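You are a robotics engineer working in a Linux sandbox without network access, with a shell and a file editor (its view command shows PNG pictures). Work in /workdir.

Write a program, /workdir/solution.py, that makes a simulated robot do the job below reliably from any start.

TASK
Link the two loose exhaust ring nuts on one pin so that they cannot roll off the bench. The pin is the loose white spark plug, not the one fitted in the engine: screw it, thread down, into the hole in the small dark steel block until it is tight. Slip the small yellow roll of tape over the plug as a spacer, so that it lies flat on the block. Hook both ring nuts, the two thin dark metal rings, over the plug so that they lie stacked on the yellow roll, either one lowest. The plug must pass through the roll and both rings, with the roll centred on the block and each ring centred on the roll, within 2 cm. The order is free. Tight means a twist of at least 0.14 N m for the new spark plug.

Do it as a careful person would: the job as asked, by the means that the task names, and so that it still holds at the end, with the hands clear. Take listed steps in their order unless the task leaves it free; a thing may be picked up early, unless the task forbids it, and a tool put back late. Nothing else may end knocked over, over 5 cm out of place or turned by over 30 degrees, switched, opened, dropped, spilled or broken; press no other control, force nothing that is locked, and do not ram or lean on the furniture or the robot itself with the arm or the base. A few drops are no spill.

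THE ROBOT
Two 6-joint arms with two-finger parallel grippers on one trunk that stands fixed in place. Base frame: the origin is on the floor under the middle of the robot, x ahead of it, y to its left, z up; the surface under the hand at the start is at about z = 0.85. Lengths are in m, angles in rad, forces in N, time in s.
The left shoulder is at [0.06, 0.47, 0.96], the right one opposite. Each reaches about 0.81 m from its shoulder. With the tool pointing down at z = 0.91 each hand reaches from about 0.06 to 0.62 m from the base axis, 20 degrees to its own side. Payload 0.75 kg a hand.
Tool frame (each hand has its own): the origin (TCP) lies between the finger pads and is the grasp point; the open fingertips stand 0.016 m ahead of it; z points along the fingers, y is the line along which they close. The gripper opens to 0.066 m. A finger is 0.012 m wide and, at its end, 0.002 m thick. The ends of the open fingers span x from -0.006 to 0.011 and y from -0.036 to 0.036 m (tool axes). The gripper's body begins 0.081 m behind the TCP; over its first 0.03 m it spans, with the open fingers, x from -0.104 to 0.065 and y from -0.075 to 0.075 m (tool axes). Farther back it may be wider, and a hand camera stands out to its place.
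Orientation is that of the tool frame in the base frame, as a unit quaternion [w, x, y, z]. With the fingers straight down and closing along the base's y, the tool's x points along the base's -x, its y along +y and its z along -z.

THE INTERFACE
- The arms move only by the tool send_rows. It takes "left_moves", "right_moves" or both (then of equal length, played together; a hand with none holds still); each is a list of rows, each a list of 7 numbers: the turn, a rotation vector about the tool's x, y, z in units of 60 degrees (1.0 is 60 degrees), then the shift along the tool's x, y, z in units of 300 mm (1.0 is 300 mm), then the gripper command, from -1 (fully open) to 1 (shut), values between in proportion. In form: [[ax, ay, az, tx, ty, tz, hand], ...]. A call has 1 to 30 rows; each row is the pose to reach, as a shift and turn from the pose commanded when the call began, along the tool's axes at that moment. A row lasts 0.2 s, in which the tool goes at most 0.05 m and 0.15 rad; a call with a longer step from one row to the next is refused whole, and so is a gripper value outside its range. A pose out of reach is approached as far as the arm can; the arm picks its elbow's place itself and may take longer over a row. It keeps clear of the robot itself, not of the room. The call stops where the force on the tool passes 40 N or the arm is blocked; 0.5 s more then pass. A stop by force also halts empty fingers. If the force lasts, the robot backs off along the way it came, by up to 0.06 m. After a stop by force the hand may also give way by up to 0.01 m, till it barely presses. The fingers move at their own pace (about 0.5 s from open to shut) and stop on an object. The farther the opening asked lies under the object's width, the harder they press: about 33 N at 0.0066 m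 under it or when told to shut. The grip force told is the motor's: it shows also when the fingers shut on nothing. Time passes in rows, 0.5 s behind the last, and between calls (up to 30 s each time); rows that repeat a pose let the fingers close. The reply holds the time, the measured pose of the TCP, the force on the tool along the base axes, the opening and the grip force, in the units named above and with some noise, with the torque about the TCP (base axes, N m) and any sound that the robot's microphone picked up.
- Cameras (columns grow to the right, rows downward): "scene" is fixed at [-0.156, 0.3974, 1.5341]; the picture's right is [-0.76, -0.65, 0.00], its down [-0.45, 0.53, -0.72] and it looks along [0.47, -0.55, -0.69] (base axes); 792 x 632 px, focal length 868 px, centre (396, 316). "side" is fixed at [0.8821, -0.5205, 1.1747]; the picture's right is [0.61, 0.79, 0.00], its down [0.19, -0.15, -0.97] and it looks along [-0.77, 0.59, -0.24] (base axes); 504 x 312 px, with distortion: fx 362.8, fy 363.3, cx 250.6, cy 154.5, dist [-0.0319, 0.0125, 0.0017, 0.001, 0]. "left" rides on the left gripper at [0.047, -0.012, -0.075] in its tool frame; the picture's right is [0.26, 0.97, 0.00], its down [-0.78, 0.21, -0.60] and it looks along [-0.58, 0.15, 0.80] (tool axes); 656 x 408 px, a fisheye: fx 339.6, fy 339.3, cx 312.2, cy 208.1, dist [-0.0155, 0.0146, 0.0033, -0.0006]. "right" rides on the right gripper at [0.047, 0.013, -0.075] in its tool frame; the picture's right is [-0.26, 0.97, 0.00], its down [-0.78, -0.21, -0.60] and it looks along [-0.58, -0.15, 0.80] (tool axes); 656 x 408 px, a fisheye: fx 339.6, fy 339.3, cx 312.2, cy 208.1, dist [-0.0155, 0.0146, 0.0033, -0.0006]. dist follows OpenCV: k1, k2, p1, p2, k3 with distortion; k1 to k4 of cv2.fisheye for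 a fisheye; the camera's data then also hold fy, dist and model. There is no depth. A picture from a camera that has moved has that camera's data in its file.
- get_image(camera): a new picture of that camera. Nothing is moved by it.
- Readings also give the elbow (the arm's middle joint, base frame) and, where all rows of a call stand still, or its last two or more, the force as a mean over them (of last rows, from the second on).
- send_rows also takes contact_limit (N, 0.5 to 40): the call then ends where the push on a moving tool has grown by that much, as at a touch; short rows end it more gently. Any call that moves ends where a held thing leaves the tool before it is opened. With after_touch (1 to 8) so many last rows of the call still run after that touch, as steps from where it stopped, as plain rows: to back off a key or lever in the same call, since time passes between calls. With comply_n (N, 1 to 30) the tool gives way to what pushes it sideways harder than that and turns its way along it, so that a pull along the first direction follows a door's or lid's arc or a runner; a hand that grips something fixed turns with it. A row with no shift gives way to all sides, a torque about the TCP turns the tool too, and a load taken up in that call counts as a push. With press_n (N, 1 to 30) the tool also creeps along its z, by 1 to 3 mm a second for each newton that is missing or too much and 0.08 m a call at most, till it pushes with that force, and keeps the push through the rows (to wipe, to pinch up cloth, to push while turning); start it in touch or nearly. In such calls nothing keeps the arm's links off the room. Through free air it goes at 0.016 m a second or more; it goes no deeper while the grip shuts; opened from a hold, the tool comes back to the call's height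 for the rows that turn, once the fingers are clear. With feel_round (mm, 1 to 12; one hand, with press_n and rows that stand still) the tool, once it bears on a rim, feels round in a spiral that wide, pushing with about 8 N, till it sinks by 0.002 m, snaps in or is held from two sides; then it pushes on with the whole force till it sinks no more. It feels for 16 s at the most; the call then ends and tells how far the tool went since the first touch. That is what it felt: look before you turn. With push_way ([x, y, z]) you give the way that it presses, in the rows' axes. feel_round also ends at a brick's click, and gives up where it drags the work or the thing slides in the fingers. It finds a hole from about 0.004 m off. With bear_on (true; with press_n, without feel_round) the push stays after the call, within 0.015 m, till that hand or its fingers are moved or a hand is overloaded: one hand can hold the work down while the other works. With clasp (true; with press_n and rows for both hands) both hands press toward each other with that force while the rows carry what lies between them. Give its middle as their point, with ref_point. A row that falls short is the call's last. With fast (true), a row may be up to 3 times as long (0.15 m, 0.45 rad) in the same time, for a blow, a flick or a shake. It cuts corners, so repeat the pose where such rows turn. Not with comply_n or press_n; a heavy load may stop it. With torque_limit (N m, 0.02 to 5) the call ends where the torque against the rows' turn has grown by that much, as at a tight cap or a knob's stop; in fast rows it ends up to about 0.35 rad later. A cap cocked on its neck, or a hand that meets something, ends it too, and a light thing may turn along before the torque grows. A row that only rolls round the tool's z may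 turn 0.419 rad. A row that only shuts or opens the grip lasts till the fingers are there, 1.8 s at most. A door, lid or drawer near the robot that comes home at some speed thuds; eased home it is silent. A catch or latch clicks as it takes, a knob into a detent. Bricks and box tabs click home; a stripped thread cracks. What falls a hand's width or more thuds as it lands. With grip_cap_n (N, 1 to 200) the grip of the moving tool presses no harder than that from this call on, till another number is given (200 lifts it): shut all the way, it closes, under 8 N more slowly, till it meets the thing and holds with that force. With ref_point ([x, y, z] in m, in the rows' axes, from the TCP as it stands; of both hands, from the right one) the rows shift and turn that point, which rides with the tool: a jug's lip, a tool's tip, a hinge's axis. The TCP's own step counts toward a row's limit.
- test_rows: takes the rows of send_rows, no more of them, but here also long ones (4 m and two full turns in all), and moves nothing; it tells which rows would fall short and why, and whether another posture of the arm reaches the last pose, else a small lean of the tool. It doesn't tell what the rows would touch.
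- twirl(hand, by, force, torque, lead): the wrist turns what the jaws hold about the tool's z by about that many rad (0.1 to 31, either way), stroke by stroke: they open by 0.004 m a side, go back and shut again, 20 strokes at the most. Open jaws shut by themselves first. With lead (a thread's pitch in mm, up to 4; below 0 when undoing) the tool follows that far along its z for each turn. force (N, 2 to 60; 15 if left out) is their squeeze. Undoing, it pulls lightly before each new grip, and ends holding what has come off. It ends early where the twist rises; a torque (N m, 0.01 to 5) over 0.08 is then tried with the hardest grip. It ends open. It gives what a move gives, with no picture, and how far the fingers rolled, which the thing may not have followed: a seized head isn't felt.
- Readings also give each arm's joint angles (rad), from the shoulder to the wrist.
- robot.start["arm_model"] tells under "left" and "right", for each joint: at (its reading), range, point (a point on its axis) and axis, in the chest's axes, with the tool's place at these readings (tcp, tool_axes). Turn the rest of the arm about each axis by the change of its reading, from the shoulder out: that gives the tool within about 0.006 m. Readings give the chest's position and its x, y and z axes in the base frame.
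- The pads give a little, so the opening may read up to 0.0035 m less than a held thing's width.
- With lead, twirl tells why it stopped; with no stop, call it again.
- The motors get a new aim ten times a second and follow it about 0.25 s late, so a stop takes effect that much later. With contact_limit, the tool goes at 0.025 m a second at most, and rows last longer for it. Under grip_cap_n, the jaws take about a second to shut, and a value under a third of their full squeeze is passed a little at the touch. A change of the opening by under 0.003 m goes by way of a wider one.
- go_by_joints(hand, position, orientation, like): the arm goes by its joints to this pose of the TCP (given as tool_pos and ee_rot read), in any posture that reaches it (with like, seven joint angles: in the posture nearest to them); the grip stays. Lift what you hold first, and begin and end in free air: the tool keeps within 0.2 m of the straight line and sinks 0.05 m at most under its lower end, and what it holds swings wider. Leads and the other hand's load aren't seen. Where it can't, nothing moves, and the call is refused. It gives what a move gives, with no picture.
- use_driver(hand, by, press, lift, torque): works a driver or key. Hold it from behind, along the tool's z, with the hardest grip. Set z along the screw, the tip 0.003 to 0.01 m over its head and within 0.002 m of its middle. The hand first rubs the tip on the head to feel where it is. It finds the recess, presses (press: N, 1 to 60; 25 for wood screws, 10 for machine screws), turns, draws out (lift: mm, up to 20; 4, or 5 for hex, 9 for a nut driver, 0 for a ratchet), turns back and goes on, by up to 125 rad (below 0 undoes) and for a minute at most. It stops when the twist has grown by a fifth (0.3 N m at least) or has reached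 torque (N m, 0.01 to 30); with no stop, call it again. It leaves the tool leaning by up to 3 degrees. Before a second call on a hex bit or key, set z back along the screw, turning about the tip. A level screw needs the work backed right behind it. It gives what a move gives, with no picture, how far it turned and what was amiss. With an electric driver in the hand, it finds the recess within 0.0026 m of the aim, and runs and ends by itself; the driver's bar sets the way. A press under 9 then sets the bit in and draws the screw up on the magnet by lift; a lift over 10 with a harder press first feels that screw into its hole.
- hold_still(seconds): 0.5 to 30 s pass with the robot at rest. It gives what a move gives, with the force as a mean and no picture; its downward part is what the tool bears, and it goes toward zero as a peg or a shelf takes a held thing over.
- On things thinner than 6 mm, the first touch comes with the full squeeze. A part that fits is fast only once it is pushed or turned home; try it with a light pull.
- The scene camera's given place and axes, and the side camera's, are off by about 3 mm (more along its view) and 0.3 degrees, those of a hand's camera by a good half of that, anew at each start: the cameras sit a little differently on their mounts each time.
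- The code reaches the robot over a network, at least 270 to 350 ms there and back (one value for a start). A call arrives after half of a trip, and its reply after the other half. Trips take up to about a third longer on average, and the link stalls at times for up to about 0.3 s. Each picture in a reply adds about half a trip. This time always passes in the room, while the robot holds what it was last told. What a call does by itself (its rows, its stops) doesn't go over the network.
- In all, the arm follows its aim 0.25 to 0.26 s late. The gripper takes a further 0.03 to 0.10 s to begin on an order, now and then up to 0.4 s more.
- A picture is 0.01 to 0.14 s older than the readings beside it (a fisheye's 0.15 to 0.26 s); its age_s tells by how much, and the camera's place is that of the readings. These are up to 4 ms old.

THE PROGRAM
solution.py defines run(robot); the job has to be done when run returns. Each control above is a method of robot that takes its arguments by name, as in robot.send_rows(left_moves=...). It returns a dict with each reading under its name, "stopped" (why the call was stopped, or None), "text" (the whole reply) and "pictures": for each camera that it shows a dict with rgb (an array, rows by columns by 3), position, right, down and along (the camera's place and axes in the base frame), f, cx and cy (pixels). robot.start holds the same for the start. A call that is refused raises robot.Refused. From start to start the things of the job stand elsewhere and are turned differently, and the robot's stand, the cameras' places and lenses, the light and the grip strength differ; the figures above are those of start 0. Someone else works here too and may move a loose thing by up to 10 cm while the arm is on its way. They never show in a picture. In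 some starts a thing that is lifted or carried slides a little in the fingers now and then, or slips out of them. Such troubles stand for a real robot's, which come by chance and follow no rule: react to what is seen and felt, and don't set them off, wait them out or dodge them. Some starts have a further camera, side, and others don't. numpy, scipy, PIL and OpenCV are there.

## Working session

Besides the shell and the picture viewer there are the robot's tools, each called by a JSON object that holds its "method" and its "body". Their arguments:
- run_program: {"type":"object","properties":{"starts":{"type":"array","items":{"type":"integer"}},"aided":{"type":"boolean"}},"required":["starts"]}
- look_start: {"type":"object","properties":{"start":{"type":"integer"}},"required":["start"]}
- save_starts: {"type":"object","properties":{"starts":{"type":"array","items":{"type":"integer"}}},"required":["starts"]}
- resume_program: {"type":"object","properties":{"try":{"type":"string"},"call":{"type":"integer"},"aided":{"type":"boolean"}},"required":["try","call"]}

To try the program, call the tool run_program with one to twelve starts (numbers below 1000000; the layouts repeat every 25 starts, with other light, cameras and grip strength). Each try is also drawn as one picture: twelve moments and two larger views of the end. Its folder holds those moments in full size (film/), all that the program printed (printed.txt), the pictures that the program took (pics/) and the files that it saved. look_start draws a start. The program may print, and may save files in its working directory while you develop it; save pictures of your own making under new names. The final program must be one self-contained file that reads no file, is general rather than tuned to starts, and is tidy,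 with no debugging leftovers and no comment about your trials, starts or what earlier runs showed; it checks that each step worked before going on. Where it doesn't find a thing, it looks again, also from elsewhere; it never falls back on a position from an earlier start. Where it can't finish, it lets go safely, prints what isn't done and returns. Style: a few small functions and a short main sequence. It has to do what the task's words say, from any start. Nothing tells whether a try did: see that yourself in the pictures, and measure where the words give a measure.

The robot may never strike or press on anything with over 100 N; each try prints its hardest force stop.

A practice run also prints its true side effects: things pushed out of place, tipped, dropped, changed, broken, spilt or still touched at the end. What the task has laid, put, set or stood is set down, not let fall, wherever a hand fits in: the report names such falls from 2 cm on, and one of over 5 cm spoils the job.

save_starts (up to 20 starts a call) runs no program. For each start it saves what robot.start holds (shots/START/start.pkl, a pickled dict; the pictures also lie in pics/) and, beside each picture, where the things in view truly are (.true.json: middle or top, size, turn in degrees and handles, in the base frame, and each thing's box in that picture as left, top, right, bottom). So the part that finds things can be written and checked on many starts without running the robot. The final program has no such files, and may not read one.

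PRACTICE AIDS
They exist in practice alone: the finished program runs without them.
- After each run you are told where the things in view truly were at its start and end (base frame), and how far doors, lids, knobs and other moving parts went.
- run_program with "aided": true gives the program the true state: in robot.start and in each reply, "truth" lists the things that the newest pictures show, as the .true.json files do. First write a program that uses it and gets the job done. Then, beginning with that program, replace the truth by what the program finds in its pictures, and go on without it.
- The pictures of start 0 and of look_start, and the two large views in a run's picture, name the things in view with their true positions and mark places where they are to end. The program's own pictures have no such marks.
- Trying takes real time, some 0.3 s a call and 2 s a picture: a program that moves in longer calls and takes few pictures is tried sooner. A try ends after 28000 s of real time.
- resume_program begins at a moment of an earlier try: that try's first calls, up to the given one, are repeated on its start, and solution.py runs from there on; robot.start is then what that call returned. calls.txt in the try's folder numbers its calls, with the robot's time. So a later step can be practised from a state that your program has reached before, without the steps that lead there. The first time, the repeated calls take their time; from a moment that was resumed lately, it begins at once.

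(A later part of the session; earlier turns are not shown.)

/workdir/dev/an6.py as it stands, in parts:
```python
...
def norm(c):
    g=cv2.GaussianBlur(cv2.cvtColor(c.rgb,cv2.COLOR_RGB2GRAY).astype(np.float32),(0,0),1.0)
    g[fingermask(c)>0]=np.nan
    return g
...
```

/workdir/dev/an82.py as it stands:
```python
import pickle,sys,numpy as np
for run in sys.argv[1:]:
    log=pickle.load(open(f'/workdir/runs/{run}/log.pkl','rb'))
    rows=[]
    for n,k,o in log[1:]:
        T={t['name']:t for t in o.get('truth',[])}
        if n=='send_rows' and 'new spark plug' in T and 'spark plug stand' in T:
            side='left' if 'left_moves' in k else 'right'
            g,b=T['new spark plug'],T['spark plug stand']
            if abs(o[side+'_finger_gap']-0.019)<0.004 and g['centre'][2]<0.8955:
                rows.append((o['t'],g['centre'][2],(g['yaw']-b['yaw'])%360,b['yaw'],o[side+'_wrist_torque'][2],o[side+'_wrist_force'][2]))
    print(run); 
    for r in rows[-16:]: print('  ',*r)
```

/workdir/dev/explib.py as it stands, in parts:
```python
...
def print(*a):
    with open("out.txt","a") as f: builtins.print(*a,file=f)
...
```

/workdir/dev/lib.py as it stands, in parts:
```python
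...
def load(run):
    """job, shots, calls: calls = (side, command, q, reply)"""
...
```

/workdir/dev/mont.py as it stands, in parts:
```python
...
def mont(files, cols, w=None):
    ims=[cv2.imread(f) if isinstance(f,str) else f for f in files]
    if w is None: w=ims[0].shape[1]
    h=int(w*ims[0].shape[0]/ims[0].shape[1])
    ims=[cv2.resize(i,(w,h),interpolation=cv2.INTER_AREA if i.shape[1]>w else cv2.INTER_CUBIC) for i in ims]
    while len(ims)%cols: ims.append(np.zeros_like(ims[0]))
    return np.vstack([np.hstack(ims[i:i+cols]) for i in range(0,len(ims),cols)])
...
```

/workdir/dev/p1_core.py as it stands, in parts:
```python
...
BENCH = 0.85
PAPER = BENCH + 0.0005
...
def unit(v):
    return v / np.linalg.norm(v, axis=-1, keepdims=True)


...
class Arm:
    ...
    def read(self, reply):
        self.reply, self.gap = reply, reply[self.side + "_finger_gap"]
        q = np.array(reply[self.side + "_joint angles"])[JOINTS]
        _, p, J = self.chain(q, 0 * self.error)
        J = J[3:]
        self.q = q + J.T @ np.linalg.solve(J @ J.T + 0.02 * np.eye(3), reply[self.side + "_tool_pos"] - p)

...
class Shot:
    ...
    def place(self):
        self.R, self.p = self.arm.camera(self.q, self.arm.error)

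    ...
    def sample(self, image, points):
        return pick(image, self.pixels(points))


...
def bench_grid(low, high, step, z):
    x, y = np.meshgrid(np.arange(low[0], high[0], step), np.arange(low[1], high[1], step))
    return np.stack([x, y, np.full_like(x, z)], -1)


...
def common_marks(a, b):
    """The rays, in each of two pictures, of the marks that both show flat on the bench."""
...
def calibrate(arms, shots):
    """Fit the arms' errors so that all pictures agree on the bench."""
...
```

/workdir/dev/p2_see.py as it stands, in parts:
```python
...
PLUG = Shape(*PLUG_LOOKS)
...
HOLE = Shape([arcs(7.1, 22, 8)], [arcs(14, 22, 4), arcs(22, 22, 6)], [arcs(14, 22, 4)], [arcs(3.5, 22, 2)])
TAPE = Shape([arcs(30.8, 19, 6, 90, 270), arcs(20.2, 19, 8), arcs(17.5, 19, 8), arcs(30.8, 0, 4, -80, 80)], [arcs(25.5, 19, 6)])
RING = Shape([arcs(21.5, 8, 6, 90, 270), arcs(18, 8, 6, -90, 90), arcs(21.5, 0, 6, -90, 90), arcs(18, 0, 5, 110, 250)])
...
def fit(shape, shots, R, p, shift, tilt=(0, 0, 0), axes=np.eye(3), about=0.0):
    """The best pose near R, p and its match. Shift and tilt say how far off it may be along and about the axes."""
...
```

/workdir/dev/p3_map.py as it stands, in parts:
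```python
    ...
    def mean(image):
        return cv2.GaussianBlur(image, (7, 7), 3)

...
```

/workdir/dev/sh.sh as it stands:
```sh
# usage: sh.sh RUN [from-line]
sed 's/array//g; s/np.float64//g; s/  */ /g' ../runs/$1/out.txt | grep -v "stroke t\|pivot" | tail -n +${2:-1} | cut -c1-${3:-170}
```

```bash
cd /workdir/dev; sed -i 's/rows\[-16:\]/rows[-N:]/; s/^for run in sys.argv\[1:\]:/N=int(sys.argv[1])\nfor run in sys.argv[2:]:/' an82.py; python3 an82.py 14 023_start63 023_start82 | awk '{printf "%s | ", $0} NR%3==0{print ""}' | sed 's/  */ /g'; echo; python3 an82.py 110 023_start66 | awk '{printf "%s | ", $0} NR%4==0{print ""}' | sed 's/  */ /g'; python3 - <<'EOF'
import pickle
log=pickle.load(open('/workdir/runs/023_start66/log.pkl','rb'))
for t in log[-1][2].get('truth',[]):
    if 'plug' in t['name']: print(t)
EOF
```

```text
023_start63 | 495.3 0.895 52.0 -34.0 0.0 9.5 | 496.6 0.895 36.0 -34.0 -0.01 9.7 | 
 497.8 0.895 22.0 -34.0 0.0 9.1 | 499.1 0.895 6.0 -34.0 -0.01 11.5 | 500.3 0.895 351.0 -34.0 0.02 12.4 | 
 501.7 0.895 336.0 -34.0 0.02 13.4 | 503.0 0.894 322.0 -34.0 0.22 12.3 | 504.5 0.894 310.0 -36.0 0.35 13.6 | 
 510.9 0.894 310.0 -36.0 -0.03 -0.2 | 512.4 0.894 309.0 -48.0 0.2 9.8 | 513.7 0.894 310.0 -64.0 0.25 9.4 | 
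 515.0 0.894 310.0 -79.0 0.2 9.0 | 516.3 0.894 310.0 -94.0 0.31 11.0 | 518.0 0.894 310.0 -94.0 -0.03 -0.6 | 
023_start82 | 451.8 0.895 244.0 118.0 0.08 9.7 | 453.2 0.895 229.0 118.0 0.0 7.8 | 
 458.1 0.895 228.0 118.0 0.03 4.0 | 459.8 0.895 214.0 118.0 0.01 20.8 | 461.1 0.895 199.0 118.0 0.05 12.3 | 
 462.3 0.895 184.0 118.0 0.0 13.9 | 463.5 0.895 169.0 118.0 0.06 10.2 | 464.8 0.895 154.0 118.0 0.06 21.2 | 
 466.1 0.895 139.0 118.0 0.01 19.8 | 467.3 0.894 125.0 118.0 0.21 19.8 | 468.6 0.894 115.0 115.0 0.35 15.8 | 
 473.5 0.894 115.0 114.0 0.02 2.3 | 474.9 0.894 115.0 103.0 0.41 20.2 | 476.8 0.894 116.0 102.0 0.01 2.6 | 

023_start66 | 121.4 0.887 40.0 -129.0 0.05 -1.3 | 606.7 0.895 352.0 164.0 0.09 8.8 | 607.9 0.895 338.0 163.0 0.13 6.5 | 
 609.2 0.895 323.0 163.0 0.11 6.9 | 610.5 0.895 307.0 163.0 0.01 6.7 | 615.2 0.895 307.0 163.0 0.04 0.1 | 616.8 0.895 294.0 162.0 0.15 8.3 | 
 618.1 0.895 280.0 162.0 0.14 5.7 | 619.5 0.895 264.0 162.0 0.09 6.1 | 620.8 0.895 249.0 162.0 0.04 6.6 | 625.5 0.895 249.0 162.0 0.05 -0.8 | 
 627.0 0.895 234.0 162.0 0.19 7.5 | 628.3 0.895 220.0 161.0 0.12 7.9 | 629.6 0.895 205.0 161.0 0.11 6.4 | 630.9 0.895 190.0 161.0 0.03 7.8 | 
 635.6 0.895 189.0 161.0 0.18 0.1 | 637.1 0.895 176.0 160.0 0.14 7.2 | 638.3 0.895 162.0 159.0 0.15 7.1 | 639.6 0.895 147.0 159.0 0.09 5.7 | 
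 640.9 0.895 132.0 159.0 0.05 5.4 | 645.6 0.895 132.0 159.0 -0.16 0.0 | 647.1 0.895 117.0 159.0 0.13 7.1 | 648.4 0.895 103.0 158.0 0.12 6.6 | 
 649.7 0.895 89.0 157.0 0.12 6.5 | 651.0 0.895 74.0 157.0 0.09 5.0 | 655.8 0.895 74.0 157.0 0.01 0.3 | 657.2 0.894 62.0 155.0 0.29 8.0 | 
 658.5 0.894 52.0 150.0 0.3 9.5 | 659.8 0.894 47.0 141.0 0.35 9.3 | 661.6 0.894 48.0 140.0 -0.07 0.1 | 827.1 0.894 48.0 140.0 0.01 2.9 | 
 828.6 0.894 48.0 134.0 0.35 14.8 | 829.9 0.894 47.0 121.0 0.15 0.6 | 831.1 0.894 47.0 106.0 0.13 0.2 | 832.5 0.894 48.0 91.0 0.18 0.1 | 
 833.7 0.894 48.0 76.0 0.12 -0.4 | 835.0 0.894 47.0 61.0 0.09 -0.2 | 836.4 0.894 47.0 47.0 0.13 2.9 | 837.7 0.894 47.0 32.0 0.21 2.2 | 
 842.4 0.894 48.0 31.0 0.08 1.2 | 843.9 0.894 47.0 31.0 0.23 14.2 | 845.3 0.894 48.0 29.0 0.17 5.2 | 846.6 0.894 47.0 17.0 0.27 6.3 | 
 847.9 0.894 47.0 2.0 0.15 -0.1 | 849.1 0.894 47.0 -13.0 0.1 -1.2 | 850.4 0.894 47.0 -28.0 0.12 -0.5 | 851.8 0.894 47.0 -42.0 0.27 6.7 | 
 853.1 0.894 47.0 -57.0 0.26 6.6 | 860.6 0.894 47.0 -57.0 -0.04 -0.5 | 862.1 0.894 47.0 -69.0 0.45 18.3 | 863.4 0.894 47.0 -85.0 0.3 9.9 | 
 864.6 0.894 47.0 -101.0 0.12 2.8 | 865.9 0.894 47.0 -116.0 0.32 12.6 | 867.2 0.894 47.0 -131.0 0.26 7.3 | 868.5 0.894 47.0 -146.0 0.34 12.5 | 
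 869.8 0.894 47.0 -161.0 0.26 7.7 | 871.1 0.894 47.0 -176.0 0.22 6.1 | 876.1 0.894 47.0 -177.0 0.0 0.7 | 877.5 0.894 47.0 171.0 0.48 18.6 | 
 879.4 0.894 47.0 171.0 -0.06 0.1 | {'name': 'spark plug stand', 'centre': [0.369, -0.119, 0.861], 'size': [0.08, 0.06, 0.022], 'yaw': 171.0, 'tilt': 0, 'foot_top_z': [0.85, 0.872]}
{'name': 'new spark plug', 'centre': [0.369, -0.119, 0.894], 'size': [0.023, 0.02, 0.074], 'yaw': -142.0, 'tilt': 0, 'foot_top_z': [0.858, 0.931]}
```

```bash
cd /workdir/dev; sed 's/array//g; s/np.float64//g; s/  */ /g' ../runs/023_start66/out.txt | sed -n '178,192p' | cut -c1-220; cat ../runs/023_start66/printed.txt
```

```text
 stroke t 659.8 z 0.0 0.35 0.0189 [ 0.5 -1.6 0.2] [11.0, 7.0, 9.3]
 truth [('stand', [0.372, -0.121, 0.861], 141.0, 0), ('plug', [0.372, -0.121, 0.894], -172.0, 0)]
 choice look at the block cost 1.0 [(111, 20), (51, 20)]
 confirm plug [9. 3. 0.] 0.06 far [-84. 21. 0.] 0.34 
SETBACK the plug is not where it was
 search block [(([0.3127, 0.2725, 0.85 ]), ([0., 0.]), (0.52))]
 search plug [(([ 0.3737, -0.1209, 0.8576]), ([0., 0.]), (0.72))]
 search tape [(([ 0.4256, -0.2412, 0.85 ]), ([0., 0.]), (0.72))]
 search ring [(([0.2971, 0.1262, 0.85 ]), ([0., 0.]), (0.83))]
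 search ring [(([0.2907, 0.0494, 0.85 ]), ([0., 0.]), (0.71))]
 choice turn the plug cost 0.5 ['right', (108, 0), (-12, 0)]
 choice look at the block cost 0.2 [(88, 10), (28, 10)]
 confirm plug [ 1. -0.1 0. ] 0.71 far [ 1. -0. 0.] 0.71 
 choice turn the plug cost 0.5 [(108, 0), (-12, 0)]
 stroke t 828.6 z 0.0 0.35 0.0216 [-0.2 0.1 -1.4] [-4.4, -8.2, 14.8]
Setback: the plug is not where it was
Done.
```

```bash
cd /workdir/dev; cat > an83.py <<'EOF'
import pickle,sys,numpy as np
from scipy.spatial.transform import Rotation
np.set_printoptions(precision=2,suppress=True,linewidth=220)
for run in sys.argv[1:]:
    log=pickle.load(open(f'/workdir/runs/{run}/log.pkl','rb'))
    rows=[]
    for n,k,o in log[1:]:
        if n!='send_rows': continue
        side='left' if 'left_moves' in k else 'right'
        m=np.array(k[side+'_moves'])
        T={t['name']:t for t in o.get('truth',[])}
        if abs(o[side+'_finger_gap']-0.019)<0.004 and m[-1,2]!=0 and abs(m[-1,2])>0.15 and o[side+'_tool_pos'][2]<0.93 and m[0,6]>0.9:
            w,x,y,z=o[side+'_ee_rot']; R=Rotation.from_quat([x,y,z,w]).as_matrix(); Tq=np.array(o[side+'_wrist_torque'])
            rows.append((o['t'],Tq[2],-Tq@R[:,2],len(m)))
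    r=np.array(rows); print(run,len(r))
    print(' Tz  free mean %.3f sd %.3f max %.2f'%(r[:-9,1].mean(),r[:-9,1].std(),r[:-9,1].max()),r[-12:,1])
    print(' tau free mean %.3f sd %.3f max %.2f'%(r[:-9,2].mean(),r[:-9,2].std(),r[:-9,2].max()),r[-12:,2])
EOF
python3 an83.py 023_start52 023_start54 023_start58 023_start60 023_start63 023_start65 023_start82 023_start66 021_start55 021_start69 021_start74
```

```text
023_start52 68
 Tz  free mean 0.015 sd 0.032 max 0.07 [ 0.02 -0.02  0.03  0.01  0.06 -0.02  0.04  0.06 -0.01  0.21  0.27  0.37]
 tau free mean 0.013 sd 0.029 max 0.08 [ 0.02 -0.01  0.01  0.01  0.04  0.01  0.01  0.03 -0.01  0.18  0.27  0.38]
023_start54 72
 Tz  free mean 0.033 sd 0.036 max 0.12 [ 0.06 -0.06  0.03  0.05  0.02  0.17  0.21  0.16  0.23  0.21  0.3   0.34]
 tau free mean -0.032 sd 0.035 max 0.10 [ 0.05 -0.08 -0.04  0.02 -0.05  0.1   0.16  0.12  0.19  0.2   0.25  0.25]
023_start58 67
 Tz  free mean 0.080 sd 0.056 max 0.19 [0.12 0.1  0.07 0.04 0.05 0.03 0.02 0.05 0.11 0.19 0.35 0.29]
 tau free mean -0.072 sd 0.032 max 0.01 [-0.08 -0.1  -0.07 -0.12 -0.1  -0.07 -0.06 -0.1  -0.09  0.06  0.14  0.15]
023_start60 72
 Tz  free mean 0.081 sd 0.053 max 0.18 [-0.01  0.03  0.07  0.07  0.21  0.19  0.24  0.24  0.22  0.19  0.35  0.4 ]
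 tau free mean -0.068 sd 0.037 max 0.01 [-0.04 -0.09 -0.03 -0.07  0.05  0.05  0.13  0.11  0.15  0.11  0.21  0.25]
023_start63 70
 Tz  free mean 0.051 sd 0.038 max 0.15 [ 0.   -0.01  0.   -0.01  0.02  0.02  0.22  0.35  0.2   0.25  0.2   0.31]
 tau free mean -0.003 sd 0.033 max 0.06 [-0.04 -0.04 -0.01 -0.08 -0.06 -0.03  0.14  0.34  0.14  0.23  0.16  0.26]
023_start65 67
 Tz  free mean 0.105 sd 0.050 max 0.22 [0.22 0.15 0.03 0.09 0.14 0.15 0.05 0.06 0.1  0.11 0.28 0.42]
 tau free mean 0.100 sd 0.044 max 0.19 [0.19 0.13 0.05 0.09 0.12 0.14 0.06 0.04 0.09 0.12 0.27 0.43]
023_start82 67
 Tz  free mean 0.018 sd 0.043 max 0.12 [0.06 0.08 0.   0.01 0.05 0.   0.06 0.06 0.01 0.21 0.35 0.41]
 tau free mean 0.018 sd 0.041 max 0.11 [ 0.05  0.07  0.    0.01  0.04 -0.01  0.07  0.07  0.02  0.22  0.35  0.41]
023_start66 119
 Tz  free mean 0.101 sd 0.068 max 0.35 [0.12 0.27 0.26 0.45 0.3  0.12 0.32 0.26 0.34 0.26 0.22 0.48]
 tau free mean 0.030 sd 0.081 max 0.36 [0.11 0.27 0.25 0.44 0.28 0.12 0.33 0.24 0.36 0.25 0.23 0.48]
021_start55 51
 Tz  free mean 0.078 sd 0.032 max 0.16 [ 0.03  0.05  0.09 -0.01  0.01  0.03  0.08  0.    0.05  0.02  0.26  0.26]
 tau free mean 0.077 sd 0.034 max 0.16 [ 0.02  0.05  0.08 -0.01  0.01  0.03  0.08 -0.    0.04  0.01  0.27  0.25]
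021_start69 58
 Tz  free mean 0.150 sd 0.084 max 0.28 [-0.06  0.12  0.15  0.17  0.29  0.31  0.34  0.2   0.23  0.37  0.46  0.48]
 tau free mean -0.116 sd 0.056 max -0.02 [-0.17 -0.15 -0.15 -0.14  0.03 -0.01  0.02  0.05  0.09  0.06  0.05  0.13]
021_start74 52
 Tz  free mean 0.065 sd 0.023 max 0.11 [0.04 0.04 0.04 0.06 0.08 0.08 0.07 0.   0.05 0.11 0.28 0.43]
 tau free mean 0.062 sd 0.022 max 0.11 [ 0.04  0.04  0.04  0.06  0.07  0.08  0.07 -0.    0.05  0.11  0.28  0.43]
```

```bash
cd /workdir/dev; cat > an84.py <<'EOF'
import pickle,sys,numpy as np
from scipy.spatial.transform import Rotation
np.set_printoptions(precision=2,suppress=True,linewidth=220)
for run in sys.argv[1:]:
    log=pickle.load(open(f'/workdir/runs/{run}/log.pkl','rb'))
    rows=[]
    for n,k,o in log[1:]:
        if n!='send_rows': continue
        side='left' if 'left_moves' in k else 'right'
        m=np.array(k[side+'_moves'])
        if abs(o[side+'_finger_gap']-0.019)<0.004 and m[-1,2]!=0 and abs(m[-1,2])>0.15 and o[side+'_tool_pos'][2]<0.93 and m[0,6]>0.9:
            w,x,y,z=o[side+'_ee_rot']; R=Rotation.from_quat([x,y,z,w]).as_matrix(); Tq=np.array(o[side+'_wrist_torque'])
            rows.append((o['t'],Tq[2],-Tq@R[:,2],np.degrees(np.arctan2(-R[0,1],R[1,1])),np.degrees(np.arccos(-R[2,2])),len(m)))
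    r=np.array(rows); print(run,len(r),'lean',r[:,4].mean().round())
    h=np.round((r[:,3]-r[0,3])/15); f=np.arange(len(r))<len(r)-9
    for name,c in(('Tz ',1),('tau',2)):
        print(' ',name,np.array([r[f&(h==v),c].mean() for v in sorted(set(h))[::-1]]),'sd',np.array([r[f&(h==v),c].std() for v in sorted(set(h))[::-1]]))
    if '69' in run: print(r[-22:,1],'\n',r[-22:,2],'\n',h[-22:])
EOF
python3 an84.py 023_start54 023_start58 023_start60 023_start63 023_start65 021_start69; python3 an82.py 16 021_start69 | awk '{printf "%s | ", $0} NR%4==0{print ""}' | sed 's/  */ /g'
```

```text
023_start54 72 lean 10.0
  Tz  [ 0.   -0.    0.    0.    0.02  0.04  0.06  0.05] sd [0.02 0.03 0.03 0.05 0.02 0.01 0.02 0.02]
  tau [-0.06 -0.04 -0.02 -0.01 -0.03 -0.03 -0.02 -0.03] sd [0.03 0.03 0.04 0.06 0.02 0.02 0.02 0.03]
023_start58 67 lean 21.0
  Tz  [ 0.05  0.04 -0.01 -0.03  0.05  0.09  0.11  0.12] sd [0.01 0.01 0.02 0.   0.01 0.03 0.01 0.03]
  tau [-0.11 -0.07 -0.09 -0.06 -0.1  -0.06 -0.07 -0.06] sd [0.01 0.02 0.02 0.03 0.03 0.04 0.03 0.03]
023_start60 72 lean 20.0
  Tz  [ 0.04  0.04  0.02 -0.01  0.05  0.07  0.09  0.13] sd [0.01 0.02 0.01 0.01 0.01 0.03 0.03 0.03]
  tau [-0.1  -0.1  -0.08 -0.04 -0.08 -0.08 -0.07 -0.05] sd [0.03 0.03 0.03 0.03 0.02 0.05 0.03 0.03]
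023_start63 70 lean 10.0
  Tz  [0.03 0.03 0.01 0.02 0.05 0.05 0.05 0.07] sd [0.02 0.02 0.03 0.02 0.02 0.03 0.03 0.04]
  tau [-0.01  0.01 -0.   -0.02 -0.01 -0.01 -0.01  0.  ] sd [0.03 0.03 0.03 0.04 0.02 0.03 0.03 0.04]
023_start65 67 lean 3.0
  Tz  [0.09 0.11 0.06 0.09 0.09 0.08 0.11 0.12] sd [0.06 0.02 0.03 0.05 0.04 0.03 0.07 0.05]
  tau [0.09 0.12 0.07 0.08 0.09 0.1  0.11 0.1 ] sd [0.05 0.03 0.03 0.05 0.03 0.03 0.05 0.05]
021_start69 58 lean 32.0
  Tz  [ 0.09  0.09  0.01 -0.07  0.11  0.15  0.21  0.2 ] sd [0.02 0.02 0.   0.02 0.01 0.   0.01 0.03]
  tau [-0.2  -0.17 -0.21 -0.16 -0.16 -0.17 -0.12 -0.08] sd [0.01 0.05 0.01 0.01 0.01 0.02 0.01 0.03]
[ 0.06  0.01 -0.05  0.09  0.15  0.22  0.16  0.07  0.12  0.   -0.06  0.12  0.15  0.17  0.29  0.31  0.34  0.2   0.23  0.37  0.46  0.48] 
 [-0.24 -0.22 -0.14 -0.17 -0.19 -0.11 -0.09 -0.21 -0.15 -0.21 -0.17 -0.15 -0.15 -0.14  0.03 -0.01  0.02  0.05  0.09  0.06  0.05  0.13] 
 [6. 5. 4. 3. 2. 1. 0. 7. 6. 5. 4. 3. 2. 1. 0. 7. 6. 5. 4. 3. 2. 1.]
021_start69 | 708.2 0.895 31.0 -11.0 0.12 14.8 | 709.5 0.895 16.0 -11.0 0.0 14.6 | 710.7 0.895 0.0 -11.0 -0.06 14.7 | 
 712.0 0.895 345.0 -11.0 0.12 14.1 | 713.2 0.895 330.0 -11.0 0.15 15.3 | 714.5 0.895 315.0 -11.0 0.17 16.6 | 715.7 0.894 301.0 -11.0 0.29 15.4 | 
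 722.5 0.894 300.0 -11.0 0.11 3.8 | 724.2 0.894 290.0 -13.0 0.31 16.8 | 725.6 0.894 286.0 -22.0 0.34 15.3 | 726.8 0.894 285.0 -36.0 0.2 12.8 | 
 728.1 0.894 285.0 -51.0 0.23 17.2 | 729.3 0.894 285.0 -67.0 0.37 16.6 | 730.6 0.894 285.0 -82.0 0.46 15.7 | 731.8 0.894 285.0 -97.0 0.48 15.1 | 
 733.6 0.894 285.0 -97.0 0.03 -0.9 | 
```

```bash
cd /workdir/dev; grep -H "calibrated" ../runs/02*/out.txt | sed 's/..\/runs\///; s/out.txt://' | awk '{print $1,substr($2,1,4),$3,$4}' | tr '\n' ';'; echo; cat an76.py | head -20; ls ../shots | tr '\n' ' '; cat mont.py
```

```text
021_start51/calibrated 0.40 cross 92;021_start55/calibrated 0.46 cross 54;021_start69/calibrated 0.43 cross 33;021_start71/calibrated 0.43 cross 7;021_start74/calibrated 0.47 cross 11;022_start9/calibrated 0.38 cross 77;023_start52/calibrated 0.40 cross 15;023_start54/calibrated 0.41 cross 64;023_start58/calibrated 0.44 cross 18;023_start60/calibrated 0.41 cross 61;023_start63/calibrated 0.43 cross 45;023_start65/calibrated 0.34 cross 5;023_start66/calibrated 0.39 cross 70;023_start82/calibrated 0.43 cross 46;
exec(open('lib.py').read())
def surveys(shots,nl,nr):
    out=[];i=0;n=nl+nr
    while i<len(shots):
        s=shots[i:i+n]
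        if len(s)==n and all(x.arm.side=='left' for x in s[:nl]) and all(x.arm.side=='right' for x in s[nl:]) and all(x.p[2]>1.03 for x in s): out.append(s); i+=n
        else: i+=1
    return out
def get(arg):
    run,k=arg.split(':'); job,shots,calls=load(run)
    if run<'021':
        S=surveys(shots,10,11)[int(k)]; c,errs=pickle.load(open('hm/015_'+run.split('_')[1]+'.pkl','rb'))
        for a,e in zip(job.arms,errs): a.error=e
        for s in S: s.place()
    else:
        S=surveys(shots,11,14)[int(k)]; c=pickle.load(open('hm/%s.pkl'%run,'rb')) if os.path.exists('hm/%s.pkl'%run) else None
    if c is not None:
        H,seen=height_map(c); job.places=open_places(H,seen); job.map_room(H)
    T={}
    for s in S:
0 1 10 11 12 13 14 15 16 17 18 19 2 20 21 22 23 24 25 26 27 28 29 3 30 31 32 33 34 35 36 37 38 39 4 5 6 7 8 9 import cv2, numpy as np, sys
def mont(files, cols, w=None):
    ims=[cv2.imread(f) if isinstance(f,str) else f for f in files]
    if w is None: w=ims[0].shape[1]
    h=int(w*ims[0].shape[0]/ims[0].shape[1])
    ims=[cv2.resize(i,(w,h),interpolation=cv2.INTER_AREA if i.shape[1]>w else cv2.INTER_CUBIC) for i in ims]
    while len(ims)%cols: ims.append(np.zeros_like(ims[0]))
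    return np.vstack([np.hstack(ims[i:i+cols]) for i in range(0,len(ims),cols)])
if __name__=='__main__':
    cv2.imwrite(sys.argv[1],mont(sys.argv[4:],int(sys.argv[2]),int(sys.argv[3])))
```

View /workdir/shots/15/pics/000_scene.png

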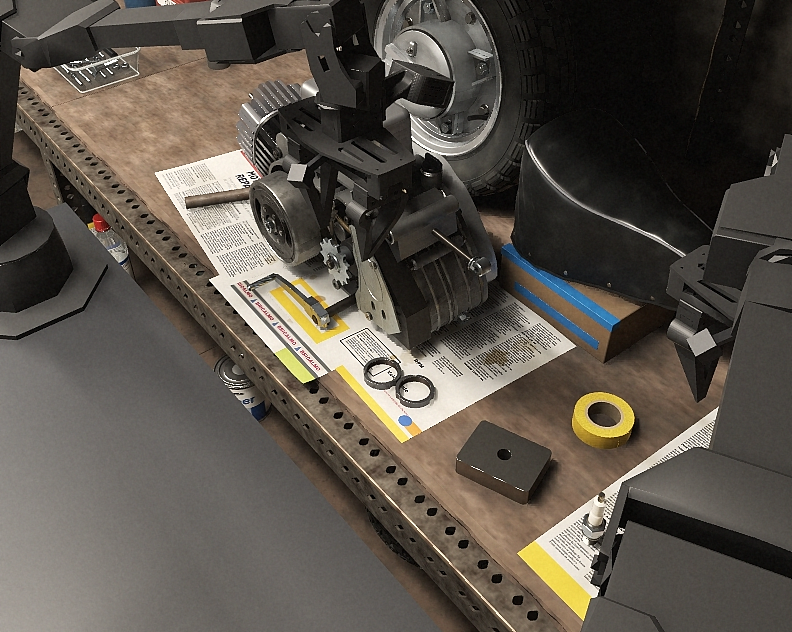

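```bash
cd /workdir/dev; cp ../runs/023_start65/bearings1.pkl ../runs/023_start65/bearings.pkl; cat > an85.py <<'EOF'
exec(open('lib.py').read())
def marks2(shot,nf=1500,op=41,thr=0.7,ct=0.01):
    step, low = 0.0008, shot.p[:2] - 0.3
    flat = shot.sample(shot.tone, bench_grid(low, low + 0.6, step, PAPER))
    flat = np.clip(np.nan_to_num(np.exp(flat.min(-1)) - 12), 0, 255).astype(np.uint8)
    white = cv2.dilate(flat, np.ones((9, 9))) > thr * np.percentile(flat, 99)
    white = cv2.morphologyEx(white.astype(np.uint8), cv2.MORPH_OPEN, np.ones((op, op)))
    sift = cv2.SIFT_create(nf, contrastThreshold=ct)
    unturned = {k.pt: cv2.KeyPoint(*k.pt, k.size, 0, 0, k.octave) for k in sift.detect(flat, white)}
    keys, looks = sift.compute(flat, list(unturned.values()))
    places = np.array([[*(low + step * np.array(k.pt)), PAPER] for k in keys]).reshape(-1, 3)
    return places, unit((places - shot.p) @ shot.R), looks, np.dstack([flat,flat,np.maximum(flat,white*120)])
def count(a,b,reach=0.08):
    near = (np.linalg.norm(a[0][:, None] - b[0], axis=-1) < reach).astype(np.uint8)
    pairs = [pair for pair in cv2.BFMatcher().knnMatch(a[2], b[2], 2, near) if len(pair) == 2] if near.any() else []
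    i, j = np.array([(m.queryIdx, m.trainIdx) for m, n in pairs if m.distance < 0.8 * n.distance], int).reshape(-1, 2).T
    flat = cv2.findHomography(a[0][i, :2], b[0][j, :2], cv2.RANSAC, 0.001)[1] if len(i) > 8 else None
    return 0 if flat is None else int(flat.sum())
for run in sys.argv[1:]:
    job,shots,calls=load(run); S=shots[:25]
    for a in job.arms: a.error=0*a.error
    for s in S: s.place()
    for kw in ({},dict(nf=0),dict(nf=0,thr=0.6,op=31)):
        t=time.time(); M=[marks2(s,**kw) for s in S]
        C=np.array([[count(M[j],M[i]) for j in range(11,25)] for i in range(11)])
        print(run,kw,'links>15',(C>15).sum(),'>11',(C>11).sum(),'marks',[len(m[0]) for m in M][::3],round(time.time()-t))
        if not kw and '65' in run: print(C); cv2.imwrite('m1.png',mont([M[k][3] for k in (3,4,5,6,7,8,15,16,17,18,19,23)],6,260))
EOF
python3 an85.py 023_start65 021_start71 021_start74
```

```text
023_start65 {} links>15 0 >11 5 marks [524, 448, 195, 344, 412, 214, 253, 303, 506] 8
[[ 0  0  0  0  0  6  6  0  0  0  0  0  0  0]
 [ 0  0  4  0  6 10  6  0  0  0  0  0  0  0]
 [ 0  0  0  0  0  7  7  0  0  0  0  0  0  0]
 [ 0  0  7 13  6 13  5  9 11 13  5  7  9  0]
 [ 0  0  5  3  6 11  9  5  5  6  5  5  5  0]
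 [ 0  0  0  0  0  0  9  0  4  5  0  4  4  0]
 [ 0  0  5  5  5  9  7  5  0  0  0  0  0  0]
 [ 0  0  0 10  0  7  5  8  7  5  4  5  8  0]
 [ 0  0  5  5  5 10  5  5  0  0  0  0  0  0]
 [ 0  0  0  6  5 12 12  6  0  0  0  0  0  0]
 [ 0  0  0  0  0  9  5  5  0  0  0  4  4  0]]
023_start65 {'nf': 0} links>15 0 >11 2 marks [635, 475, 195, 344, 412, 214, 253, 303, 506] 8
023_start65 {'nf': 0, 'thr': 0.6, 'op': 31} links>15 4 >11 9 marks [715, 677, 359, 555, 470, 385, 426, 474, 572] 8
021_start71 {} links>15 9 >11 22 marks [157, 113, 124, 136, 83, 186, 498, 482, 887] 6
021_start71 {'nf': 0} links>15 9 >11 22 marks [157, 113, 124, 136, 83, 186, 498, 482, 968] 6
021_start71 {'nf': 0, 'thr': 0.6, 'op': 31} links>15 24 >11 36 marks [209, 186, 153, 186, 135, 202, 543, 555, 1075] 6
021_start74 {} links>15 9 >11 20 marks [148, 282, 187, 110, 374, 237, 578, 368, 918] 5
021_start74 {'nf': 0} links>15 12 >11 19 marks [148, 282, 187, 110, 374, 237, 578, 368, 1273] 5
021_start74 {'nf': 0, 'thr': 0.6, 'op': 31} links>15 12 >11 21 marks [191, 362, 238, 185, 430, 255, 679, 450, 1330] 6
```

View /workdir/dev/m1.png

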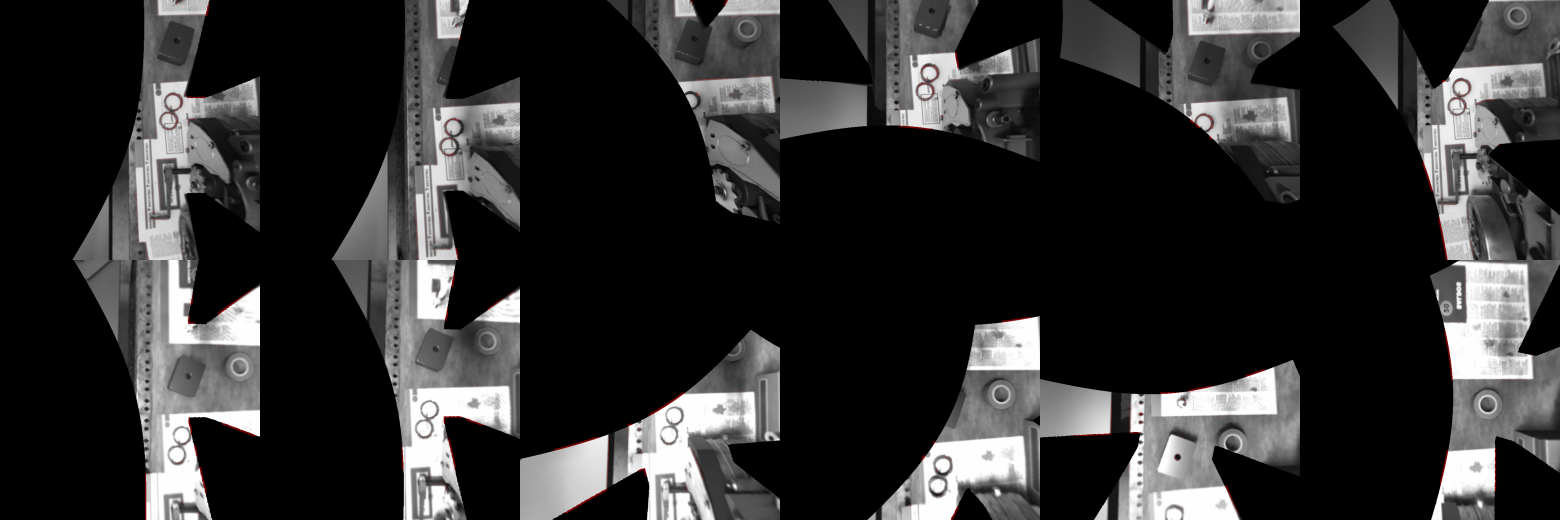

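```bash
cd /workdir/dev; cat > an86.py <<'EOF'
exec(open('lib.py').read())
def make(mode):
    def marks(shot):
        step, low = 0.0008, shot.p[:2] - 0.3
        tone = shot.sample(shot.tone, bench_grid(low, low + 0.6, step, PAPER))
        flat = np.clip(np.nan_to_num(np.exp(tone.min(-1)) - 12), 0, 255).astype(np.uint8)
        thr,op=(0.7,41) if mode=='A' else (0.6,31)
        white = cv2.dilate(flat, np.ones((9, 9))) > thr * np.percentile(flat, 99)
        white = cv2.morphologyEx(white.astype(np.uint8), cv2.MORPH_OPEN, np.ones((op, op)))
        ct=0.01; nf=1500
        if mode in 'CD':
            white=cv2.erode(np.isfinite(tone[...,0]).astype(np.uint8),np.ones((15,15)))
        if mode=='D':
            flat=np.clip(np.nan_to_num((tone.mean(-1)-2.6)*85),0,255).astype(np.uint8); ct=0.006; nf=2500
        sift = cv2.SIFT_create(nf, contrastThreshold=ct)
        unturned = {k.pt: cv2.KeyPoint(*k.pt, k.size, 0, 0, k.octave) for k in sift.detect(flat, white)}
        keys, looks = sift.compute(flat, list(unturned.values()))
        places = np.array([[*(low + step * np.array(k.pt)), PAPER] for k in keys]).reshape(-1, 3)
        return places, unit((places - shot.p) @ shot.R), looks
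    return marks
SH={'spark plug stand':(HOLE,0.011),'insulating tape':(TAPE,0.0095),'exhaust ring nut':(RING,0.004),'new spark plug':(PLUG,0.037)}
def judge(job,S):
    T={}
    for s in S:
        for t in s.truth or []:
            if t['name'] in SH: T[(t['name'],round(t['centre'][0],2),round(t['centre'][1],2))]=t
    out=[]
    for t in T.values():
        shape,h=SH[t['name']]; c=np.r_[t['centre'][:2],BENCH]
        row=[]
        for a in job.arms:
            own=[s for s in S if s.arm is a]
            R,p,sc=fit(shape,own,np.eye(3),c,(0.005,0.005,0)); R,p,sc=fit(shape,own,np.eye(3),p,(0.001,0.001,0.0015))
            row.append((p-c)*1e3 if sc>0.45 else np.full(3,np.nan))
        out.append(row)
    o=np.array(out); d=o[:,0]-o[:,1]; e=o.reshape(-1,3); e=e-np.r_[np.nanmedian(e[:,:2],0),0]
    return 'L-R %.1f spread %.1f z %.1f'%(np.nanmean(np.linalg.norm(d[:,:2],axis=1)),np.sqrt(np.nanmean((e[:,:2]**2).sum(1))),np.sqrt(np.nanmean(e[:,2]**2)))
modes=sys.argv[1]
for run in sys.argv[2:]:
    job,shots,calls=load(run); S=shots[:25]
    for mode in modes:
        for a in job.arms: a.error=0*a.error
        for s in S: s.place()
        bench_marks=make(mode); msg=[]; say=lambda *a: msg.append('%.2f cross %d'%(a[1],a[3])); t=time.time()
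        try: calibrate(job.arms,S); t=time.time()-t; print(run,mode,*msg,judge(job,S),'%.0fs'%t,flush=True)
        except Setback as e: print(run,mode,*msg,e,flush=True)
EOF
(python3 an86.py ABCD 023_start65 021_start71 023_start58 > o1.txt 2>&1 &  python3 an86.py ABCD 021_start74 023_start52 023_start54 > o2.txt 2>&1; wait); cat o1.txt o2.txt
```

```text
023_start65 A the two hands' pictures have too little in common
023_start65 B 0.43 cross 4 L-R 1.9 spread 2.6 z 0.9 15s
023_start65 C 0.53 cross 27 L-R 0.8 spread 2.4 z 0.7 22s
023_start65 D 0.51 cross 39 L-R 0.8 spread 2.4 z 0.7 23s
021_start71 A 0.43 cross 9 L-R 3.8 spread 4.4 z 1.6 11s
021_start71 B 0.44 cross 21 L-R 1.2 spread 1.6 z 0.7 13s
021_start71 C 1.12 cross 64 the pictures of the bench don't agree
021_start71 D 1.10 cross 69 the pictures of the bench don't agree
023_start58 A 0.41 cross 21 L-R 0.8 spread 1.1 z 0.7 13s
023_start58 B 0.42 cross 31 L-R 0.8 spread 1.0 z 0.6 14s
023_start58 C 0.87 cross 81 L-R 4.3 spread 3.4 z 2.1 24s
023_start58 D 0.91 cross 93 L-R 3.9 spread 3.2 z 2.2 25s
021_start74 A 0.48 cross 9 L-R 0.9 spread 1.3 z 0.6 12s
021_start74 B 0.49 cross 12 L-R 0.9 spread 1.2 z 0.6 13s
021_start74 C 0.92 cross 65 L-R 5.4 spread 4.3 z 2.4 24s
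021_start74 D 0.89 cross 72 L-R 5.2 spread 4.2 z 2.5 30s
023_start52 A 0.41 cross 18 L-R 0.7 spread 0.8 z 0.5 12s
023_start52 B 0.41 cross 18 L-R 0.8 spread 0.8 z 0.6 14s
023_start52 C 0.96 cross 69 L-R 4.7 spread 3.6 z 2.7 24s
023_start52 D 0.89 cross 89 L-R 4.7 spread 3.6 z 2.9 31s
023_start54 A 0.41 cross 66 L-R 0.8 spread 1.6 z 0.7 13s
023_start54 B 0.42 cross 83 L-R 0.8 spread 1.5 z 0.6 16s
023_start54 C 0.46 cross 96 L-R 0.8 spread 1.5 z 0.6 22s
023_start54 D 0.45 cross 106 L-R 0.8 spread 1.5 z 0.6 23s
```

```bash
cd /workdir/dev; cat > an87.py <<'EOF'
src=open('an86.py').read(); exec(src[:src.index('modes=sys.argv')])
ims=[]
for run in sys.argv[1:]:
    job,shots,calls=load(run); S=shots[:25]
    for s in S: s.place()
    G=bench_grid((0.1,-0.55),(0.7,0.55),0.001,PAPER)
    im=np.nan_to_num(np.nanmedian([np.exp(s.sample(s.tone,G))-12 for s in S],0)).clip(0,255).astype(np.uint8)[...,::-1].copy()
    M=[make('D')(s) for s in S]
    for i in range(25):
        for j in range(i):
            r1,r2=common_marks(M[i],M[j])
            P=[s.p+(r@s.R.T)*((PAPER-s.p[2])/(r@s.R.T)[:,2])[:,None] for s,r in((S[i],r1),(S[j],r2))]
            for a,b in zip(*P):
                d=np.linalg.norm(a-b); c=(0,255,0) if d<0.001 else (0,255,255) if d<0.003 else (0,0,255)
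                cv2.circle(im,(int((a[0]-0.1)*1e3),int((a[1]+0.55)*1e3)),1,c,-1)
    ims.append(np.rot90(im).copy())
cv2.imwrite('m1.png',np.vstack(ims))
EOF
python3 an87.py 023_start52 021_start74
```

```text
(no output)
```

View /workdir/dev/m1.png

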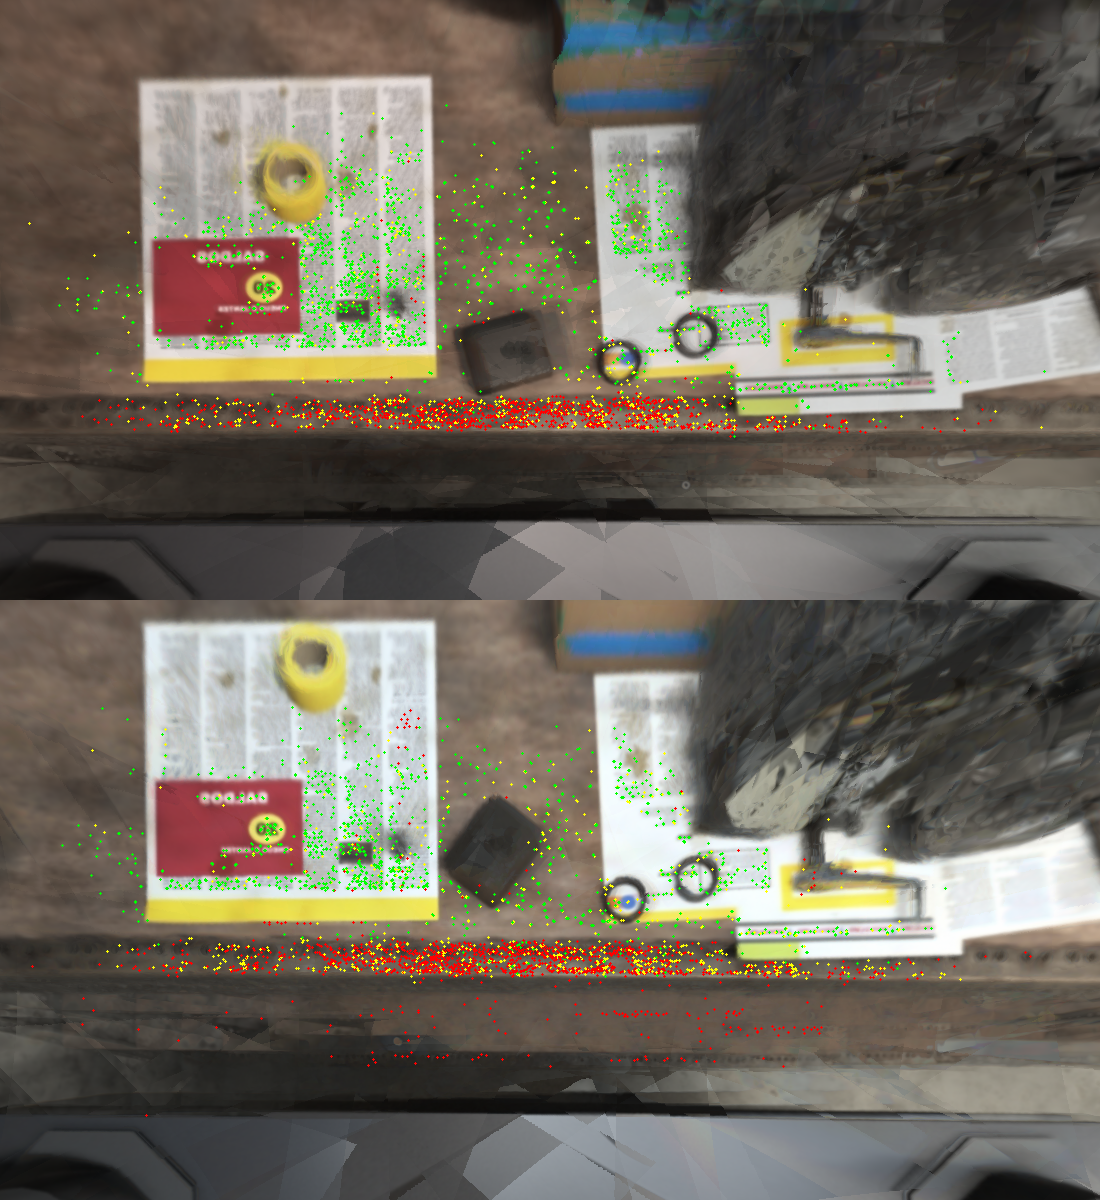

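```bash
cd /workdir/dev; python3 - <<'EOF'
s=open('an86.py').read()
s=s.replace("        sift = cv2.SIFT_create(nf","""        if mode in 'EF':
            white |= cv2.dilate(cv2.erode(white, np.ones((1, 81))), np.ones((301, 1)))
        if mode=='F':
            flat=np.clip(np.nan_to_num((tone.mean(-1)-2.6)*85),0,255).astype(np.uint8); ct=0.006; nf=0
        sift = cv2.SIFT_create(nf""")
open('an86.py','w').write(s)
EOF
(python3 an86.py EF 023_start65 021_start71 023_start58 021_start51 021_start55 023_start60 023_start63 > o1.txt 2>&1 &  python3 an86.py EF 021_start74 023_start52 023_start54 021_start69 022_start9 023_start66 023_start82 > o2.txt 2>&1; wait); cat o1.txt o2.txt
```

```text
023_start65 E 0.45 cross 11 L-R 1.0 spread 2.6 z 0.9 17s
023_start65 F 0.46 cross 10 L-R 0.9 spread 2.6 z 0.8 15s
021_start71 E 0.44 cross 28 L-R 3.7 spread 4.5 z 1.8 15s
021_start71 F 0.46 cross 20 L-R 3.8 spread 4.6 z 1.9 13s
023_start58 E 0.42 cross 31 L-R 0.8 spread 1.0 z 0.6 15s
023_start58 F 0.44 cross 30 L-R 0.7 spread 0.9 z 0.6 15s
021_start51 E 0.40 cross 103 L-R 0.4 spread 1.4 z 0.7 21s
021_start51 F 0.41 cross 106 L-R 0.5 spread 1.4 z 0.7 24s
021_start55 E 0.46 cross 60 L-R 0.9 spread 1.6 z 0.8 18s
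021_start55 F 0.47 cross 66 L-R 0.9 spread 1.6 z 0.7 20s
023_start60 E 0.41 cross 68 L-R 0.7 spread 1.0 z 0.8 19s
023_start60 F 0.44 cross 75 L-R 0.7 spread 1.0 z 0.8 23s
023_start63 E 0.44 cross 67 L-R 0.5 spread 1.0 z 0.7 18s
023_start63 F 0.44 cross 62 L-R 0.4 spread 1.0 z 0.7 19s
021_start74 E 0.48 cross 18 L-R 0.9 spread 1.1 z 0.6 15s
021_start74 F 0.49 cross 19 L-R 1.0 spread 1.1 z 0.6 13s
023_start52 E 0.40 cross 27 L-R 0.9 spread 0.8 z 0.6 13s
023_start52 F 0.41 cross 34 L-R 0.7 spread 0.7 z 0.6 14s
023_start54 E 0.43 cross 84 L-R 0.8 spread 1.5 z 0.6 17s
023_start54 F 0.43 cross 90 L-R 0.8 spread 1.5 z 0.6 19s
021_start69 E 0.44 cross 42 L-R 3.3 spread 3.9 z 1.6 16s
021_start69 F 0.45 cross 40 L-R 3.3 spread 3.9 z 1.6 18s
022_start9 E 0.39 cross 88 L-R 0.7 spread 0.9 z 0.6 24s
022_start9 F 0.41 cross 90 L-R 0.7 spread 0.9 z 0.6 25s
023_start66 E 0.42 cross 82 L-R 0.9 spread 1.2 z 0.7 20s
023_start66 F 0.41 cross 91 L-R 1.0 spread 1.2 z 0.8 25s
023_start82 E 0.45 cross 65 L-R 1.1 spread 1.5 z 0.8 19s
023_start82 F 0.46 cross 72 L-R 0.6 spread 1.2 z 0.6 22s
```

```bash
cd /workdir/dev; sed -i "s/^    o=np.array(out); d=/    if os.environ.get('V'): [print('    ',t['name'][-8:],t['centre'],np.round(r,1).tolist()) for t,r in zip(T.values(),out)]\n    o=np.array(out); d=/" an86.py; (V=1 python3 an86.py BE 021_start71 > o1.txt 2>&1 & V=1 python3 an86.py E 021_start69 023_start65 > o2.txt 2>&1; wait); cat o1.txt o2.txt
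```

```text
     ug stand [0.423, 0.024, 0.861] [[3.1, -0.5, 0.1], [2.9, -0.1, 0.2]]
     ing tape [0.659, -0.111, 0.86] [[nan, nan, nan], [3.0, -1.7, 0.2]]
     ring nut [0.402, 0.121, 0.855] [[4.6, -1.3, -0.1], [4.2, 0.7, 0.3]]
     ring nut [0.416, 0.19, 0.855] [[5.7, -1.1, -0.8], [4.8, -2.2, 2.0]]
     ark plug [0.44, -0.1, 0.887] [[1.9, 0.3, -0.0], [2.6, -0.5, 0.3]]
021_start71 B 0.44 cross 21 L-R 1.2 spread 1.6 z 0.7 12s
     ug stand [0.423, 0.024, 0.861] [[3.4, -0.6, -0.1], [2.9, -0.3, 0.0]]
     ing tape [0.659, -0.111, 0.86] [[-9.7, 3.7, 5.4], [3.1, -1.8, -0.1]]
     ring nut [0.402, 0.121, 0.855] [[4.8, -1.2, -0.2], [3.9, 0.4, 0.2]]
     ring nut [0.416, 0.19, 0.855] [[5.9, -1.1, -0.9], [4.6, -2.1, 1.6]]
     ark plug [0.44, -0.1, 0.887] [[2.2, 0.1, -0.1], [2.6, -0.5, 0.2]]
021_start71 E 0.44 cross 28 L-R 3.7 spread 4.5 z 1.8 12s
     ug stand [0.442, -0.034, 0.861] [[2.7, 2.7, 0.2], [3.3, 3.1, -0.7]]
     ing tape [0.62, -0.18, 0.86] [[-7.0, 7.4, 4.8], [3.5, 1.2, -0.2]]
     ring nut [0.378, 0.097, 0.855] [[5.1, 1.8, -0.7], [5.4, 1.5, -0.4]]
     ring nut [0.366, 0.14, 0.855] [[5.5, 2.3, -1.4], [4.5, 3.8, -0.6]]
     ark plug [0.39, -0.15, 0.887] [[2.1, 3.3, -0.1], [3.6, 3.1, 0.3]]
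021_start69 E 0.44 cross 42 L-R 3.3 spread 3.9 z 1.6 17s
     ug stand [0.334, -0.137, 0.861] [[1.8, -5.1, 0.1], [2.1, -5.5, 0.1]]
     ing tape [0.455, -0.162, 0.859] [[2.0, -7.1, 0.1], [1.9, -7.1, 1.0]]
     ring nut [0.328, -0.003, 0.855] [[4.9, -6.8, -0.8], [5.9, -6.2, -1.5]]
     ring nut [0.316, 0.04, 0.855] [[5.9, -6.0, -1.3], [6.4, -5.5, -1.4]]
     ark plug [0.34, -0.25, 0.887] [[0.3, -3.6, -0.1], [1.6, -5.8, 0.4]]
023_start65 E 0.45 cross 11 L-R 1.0 spread 2.6 z 0.9 15s
```

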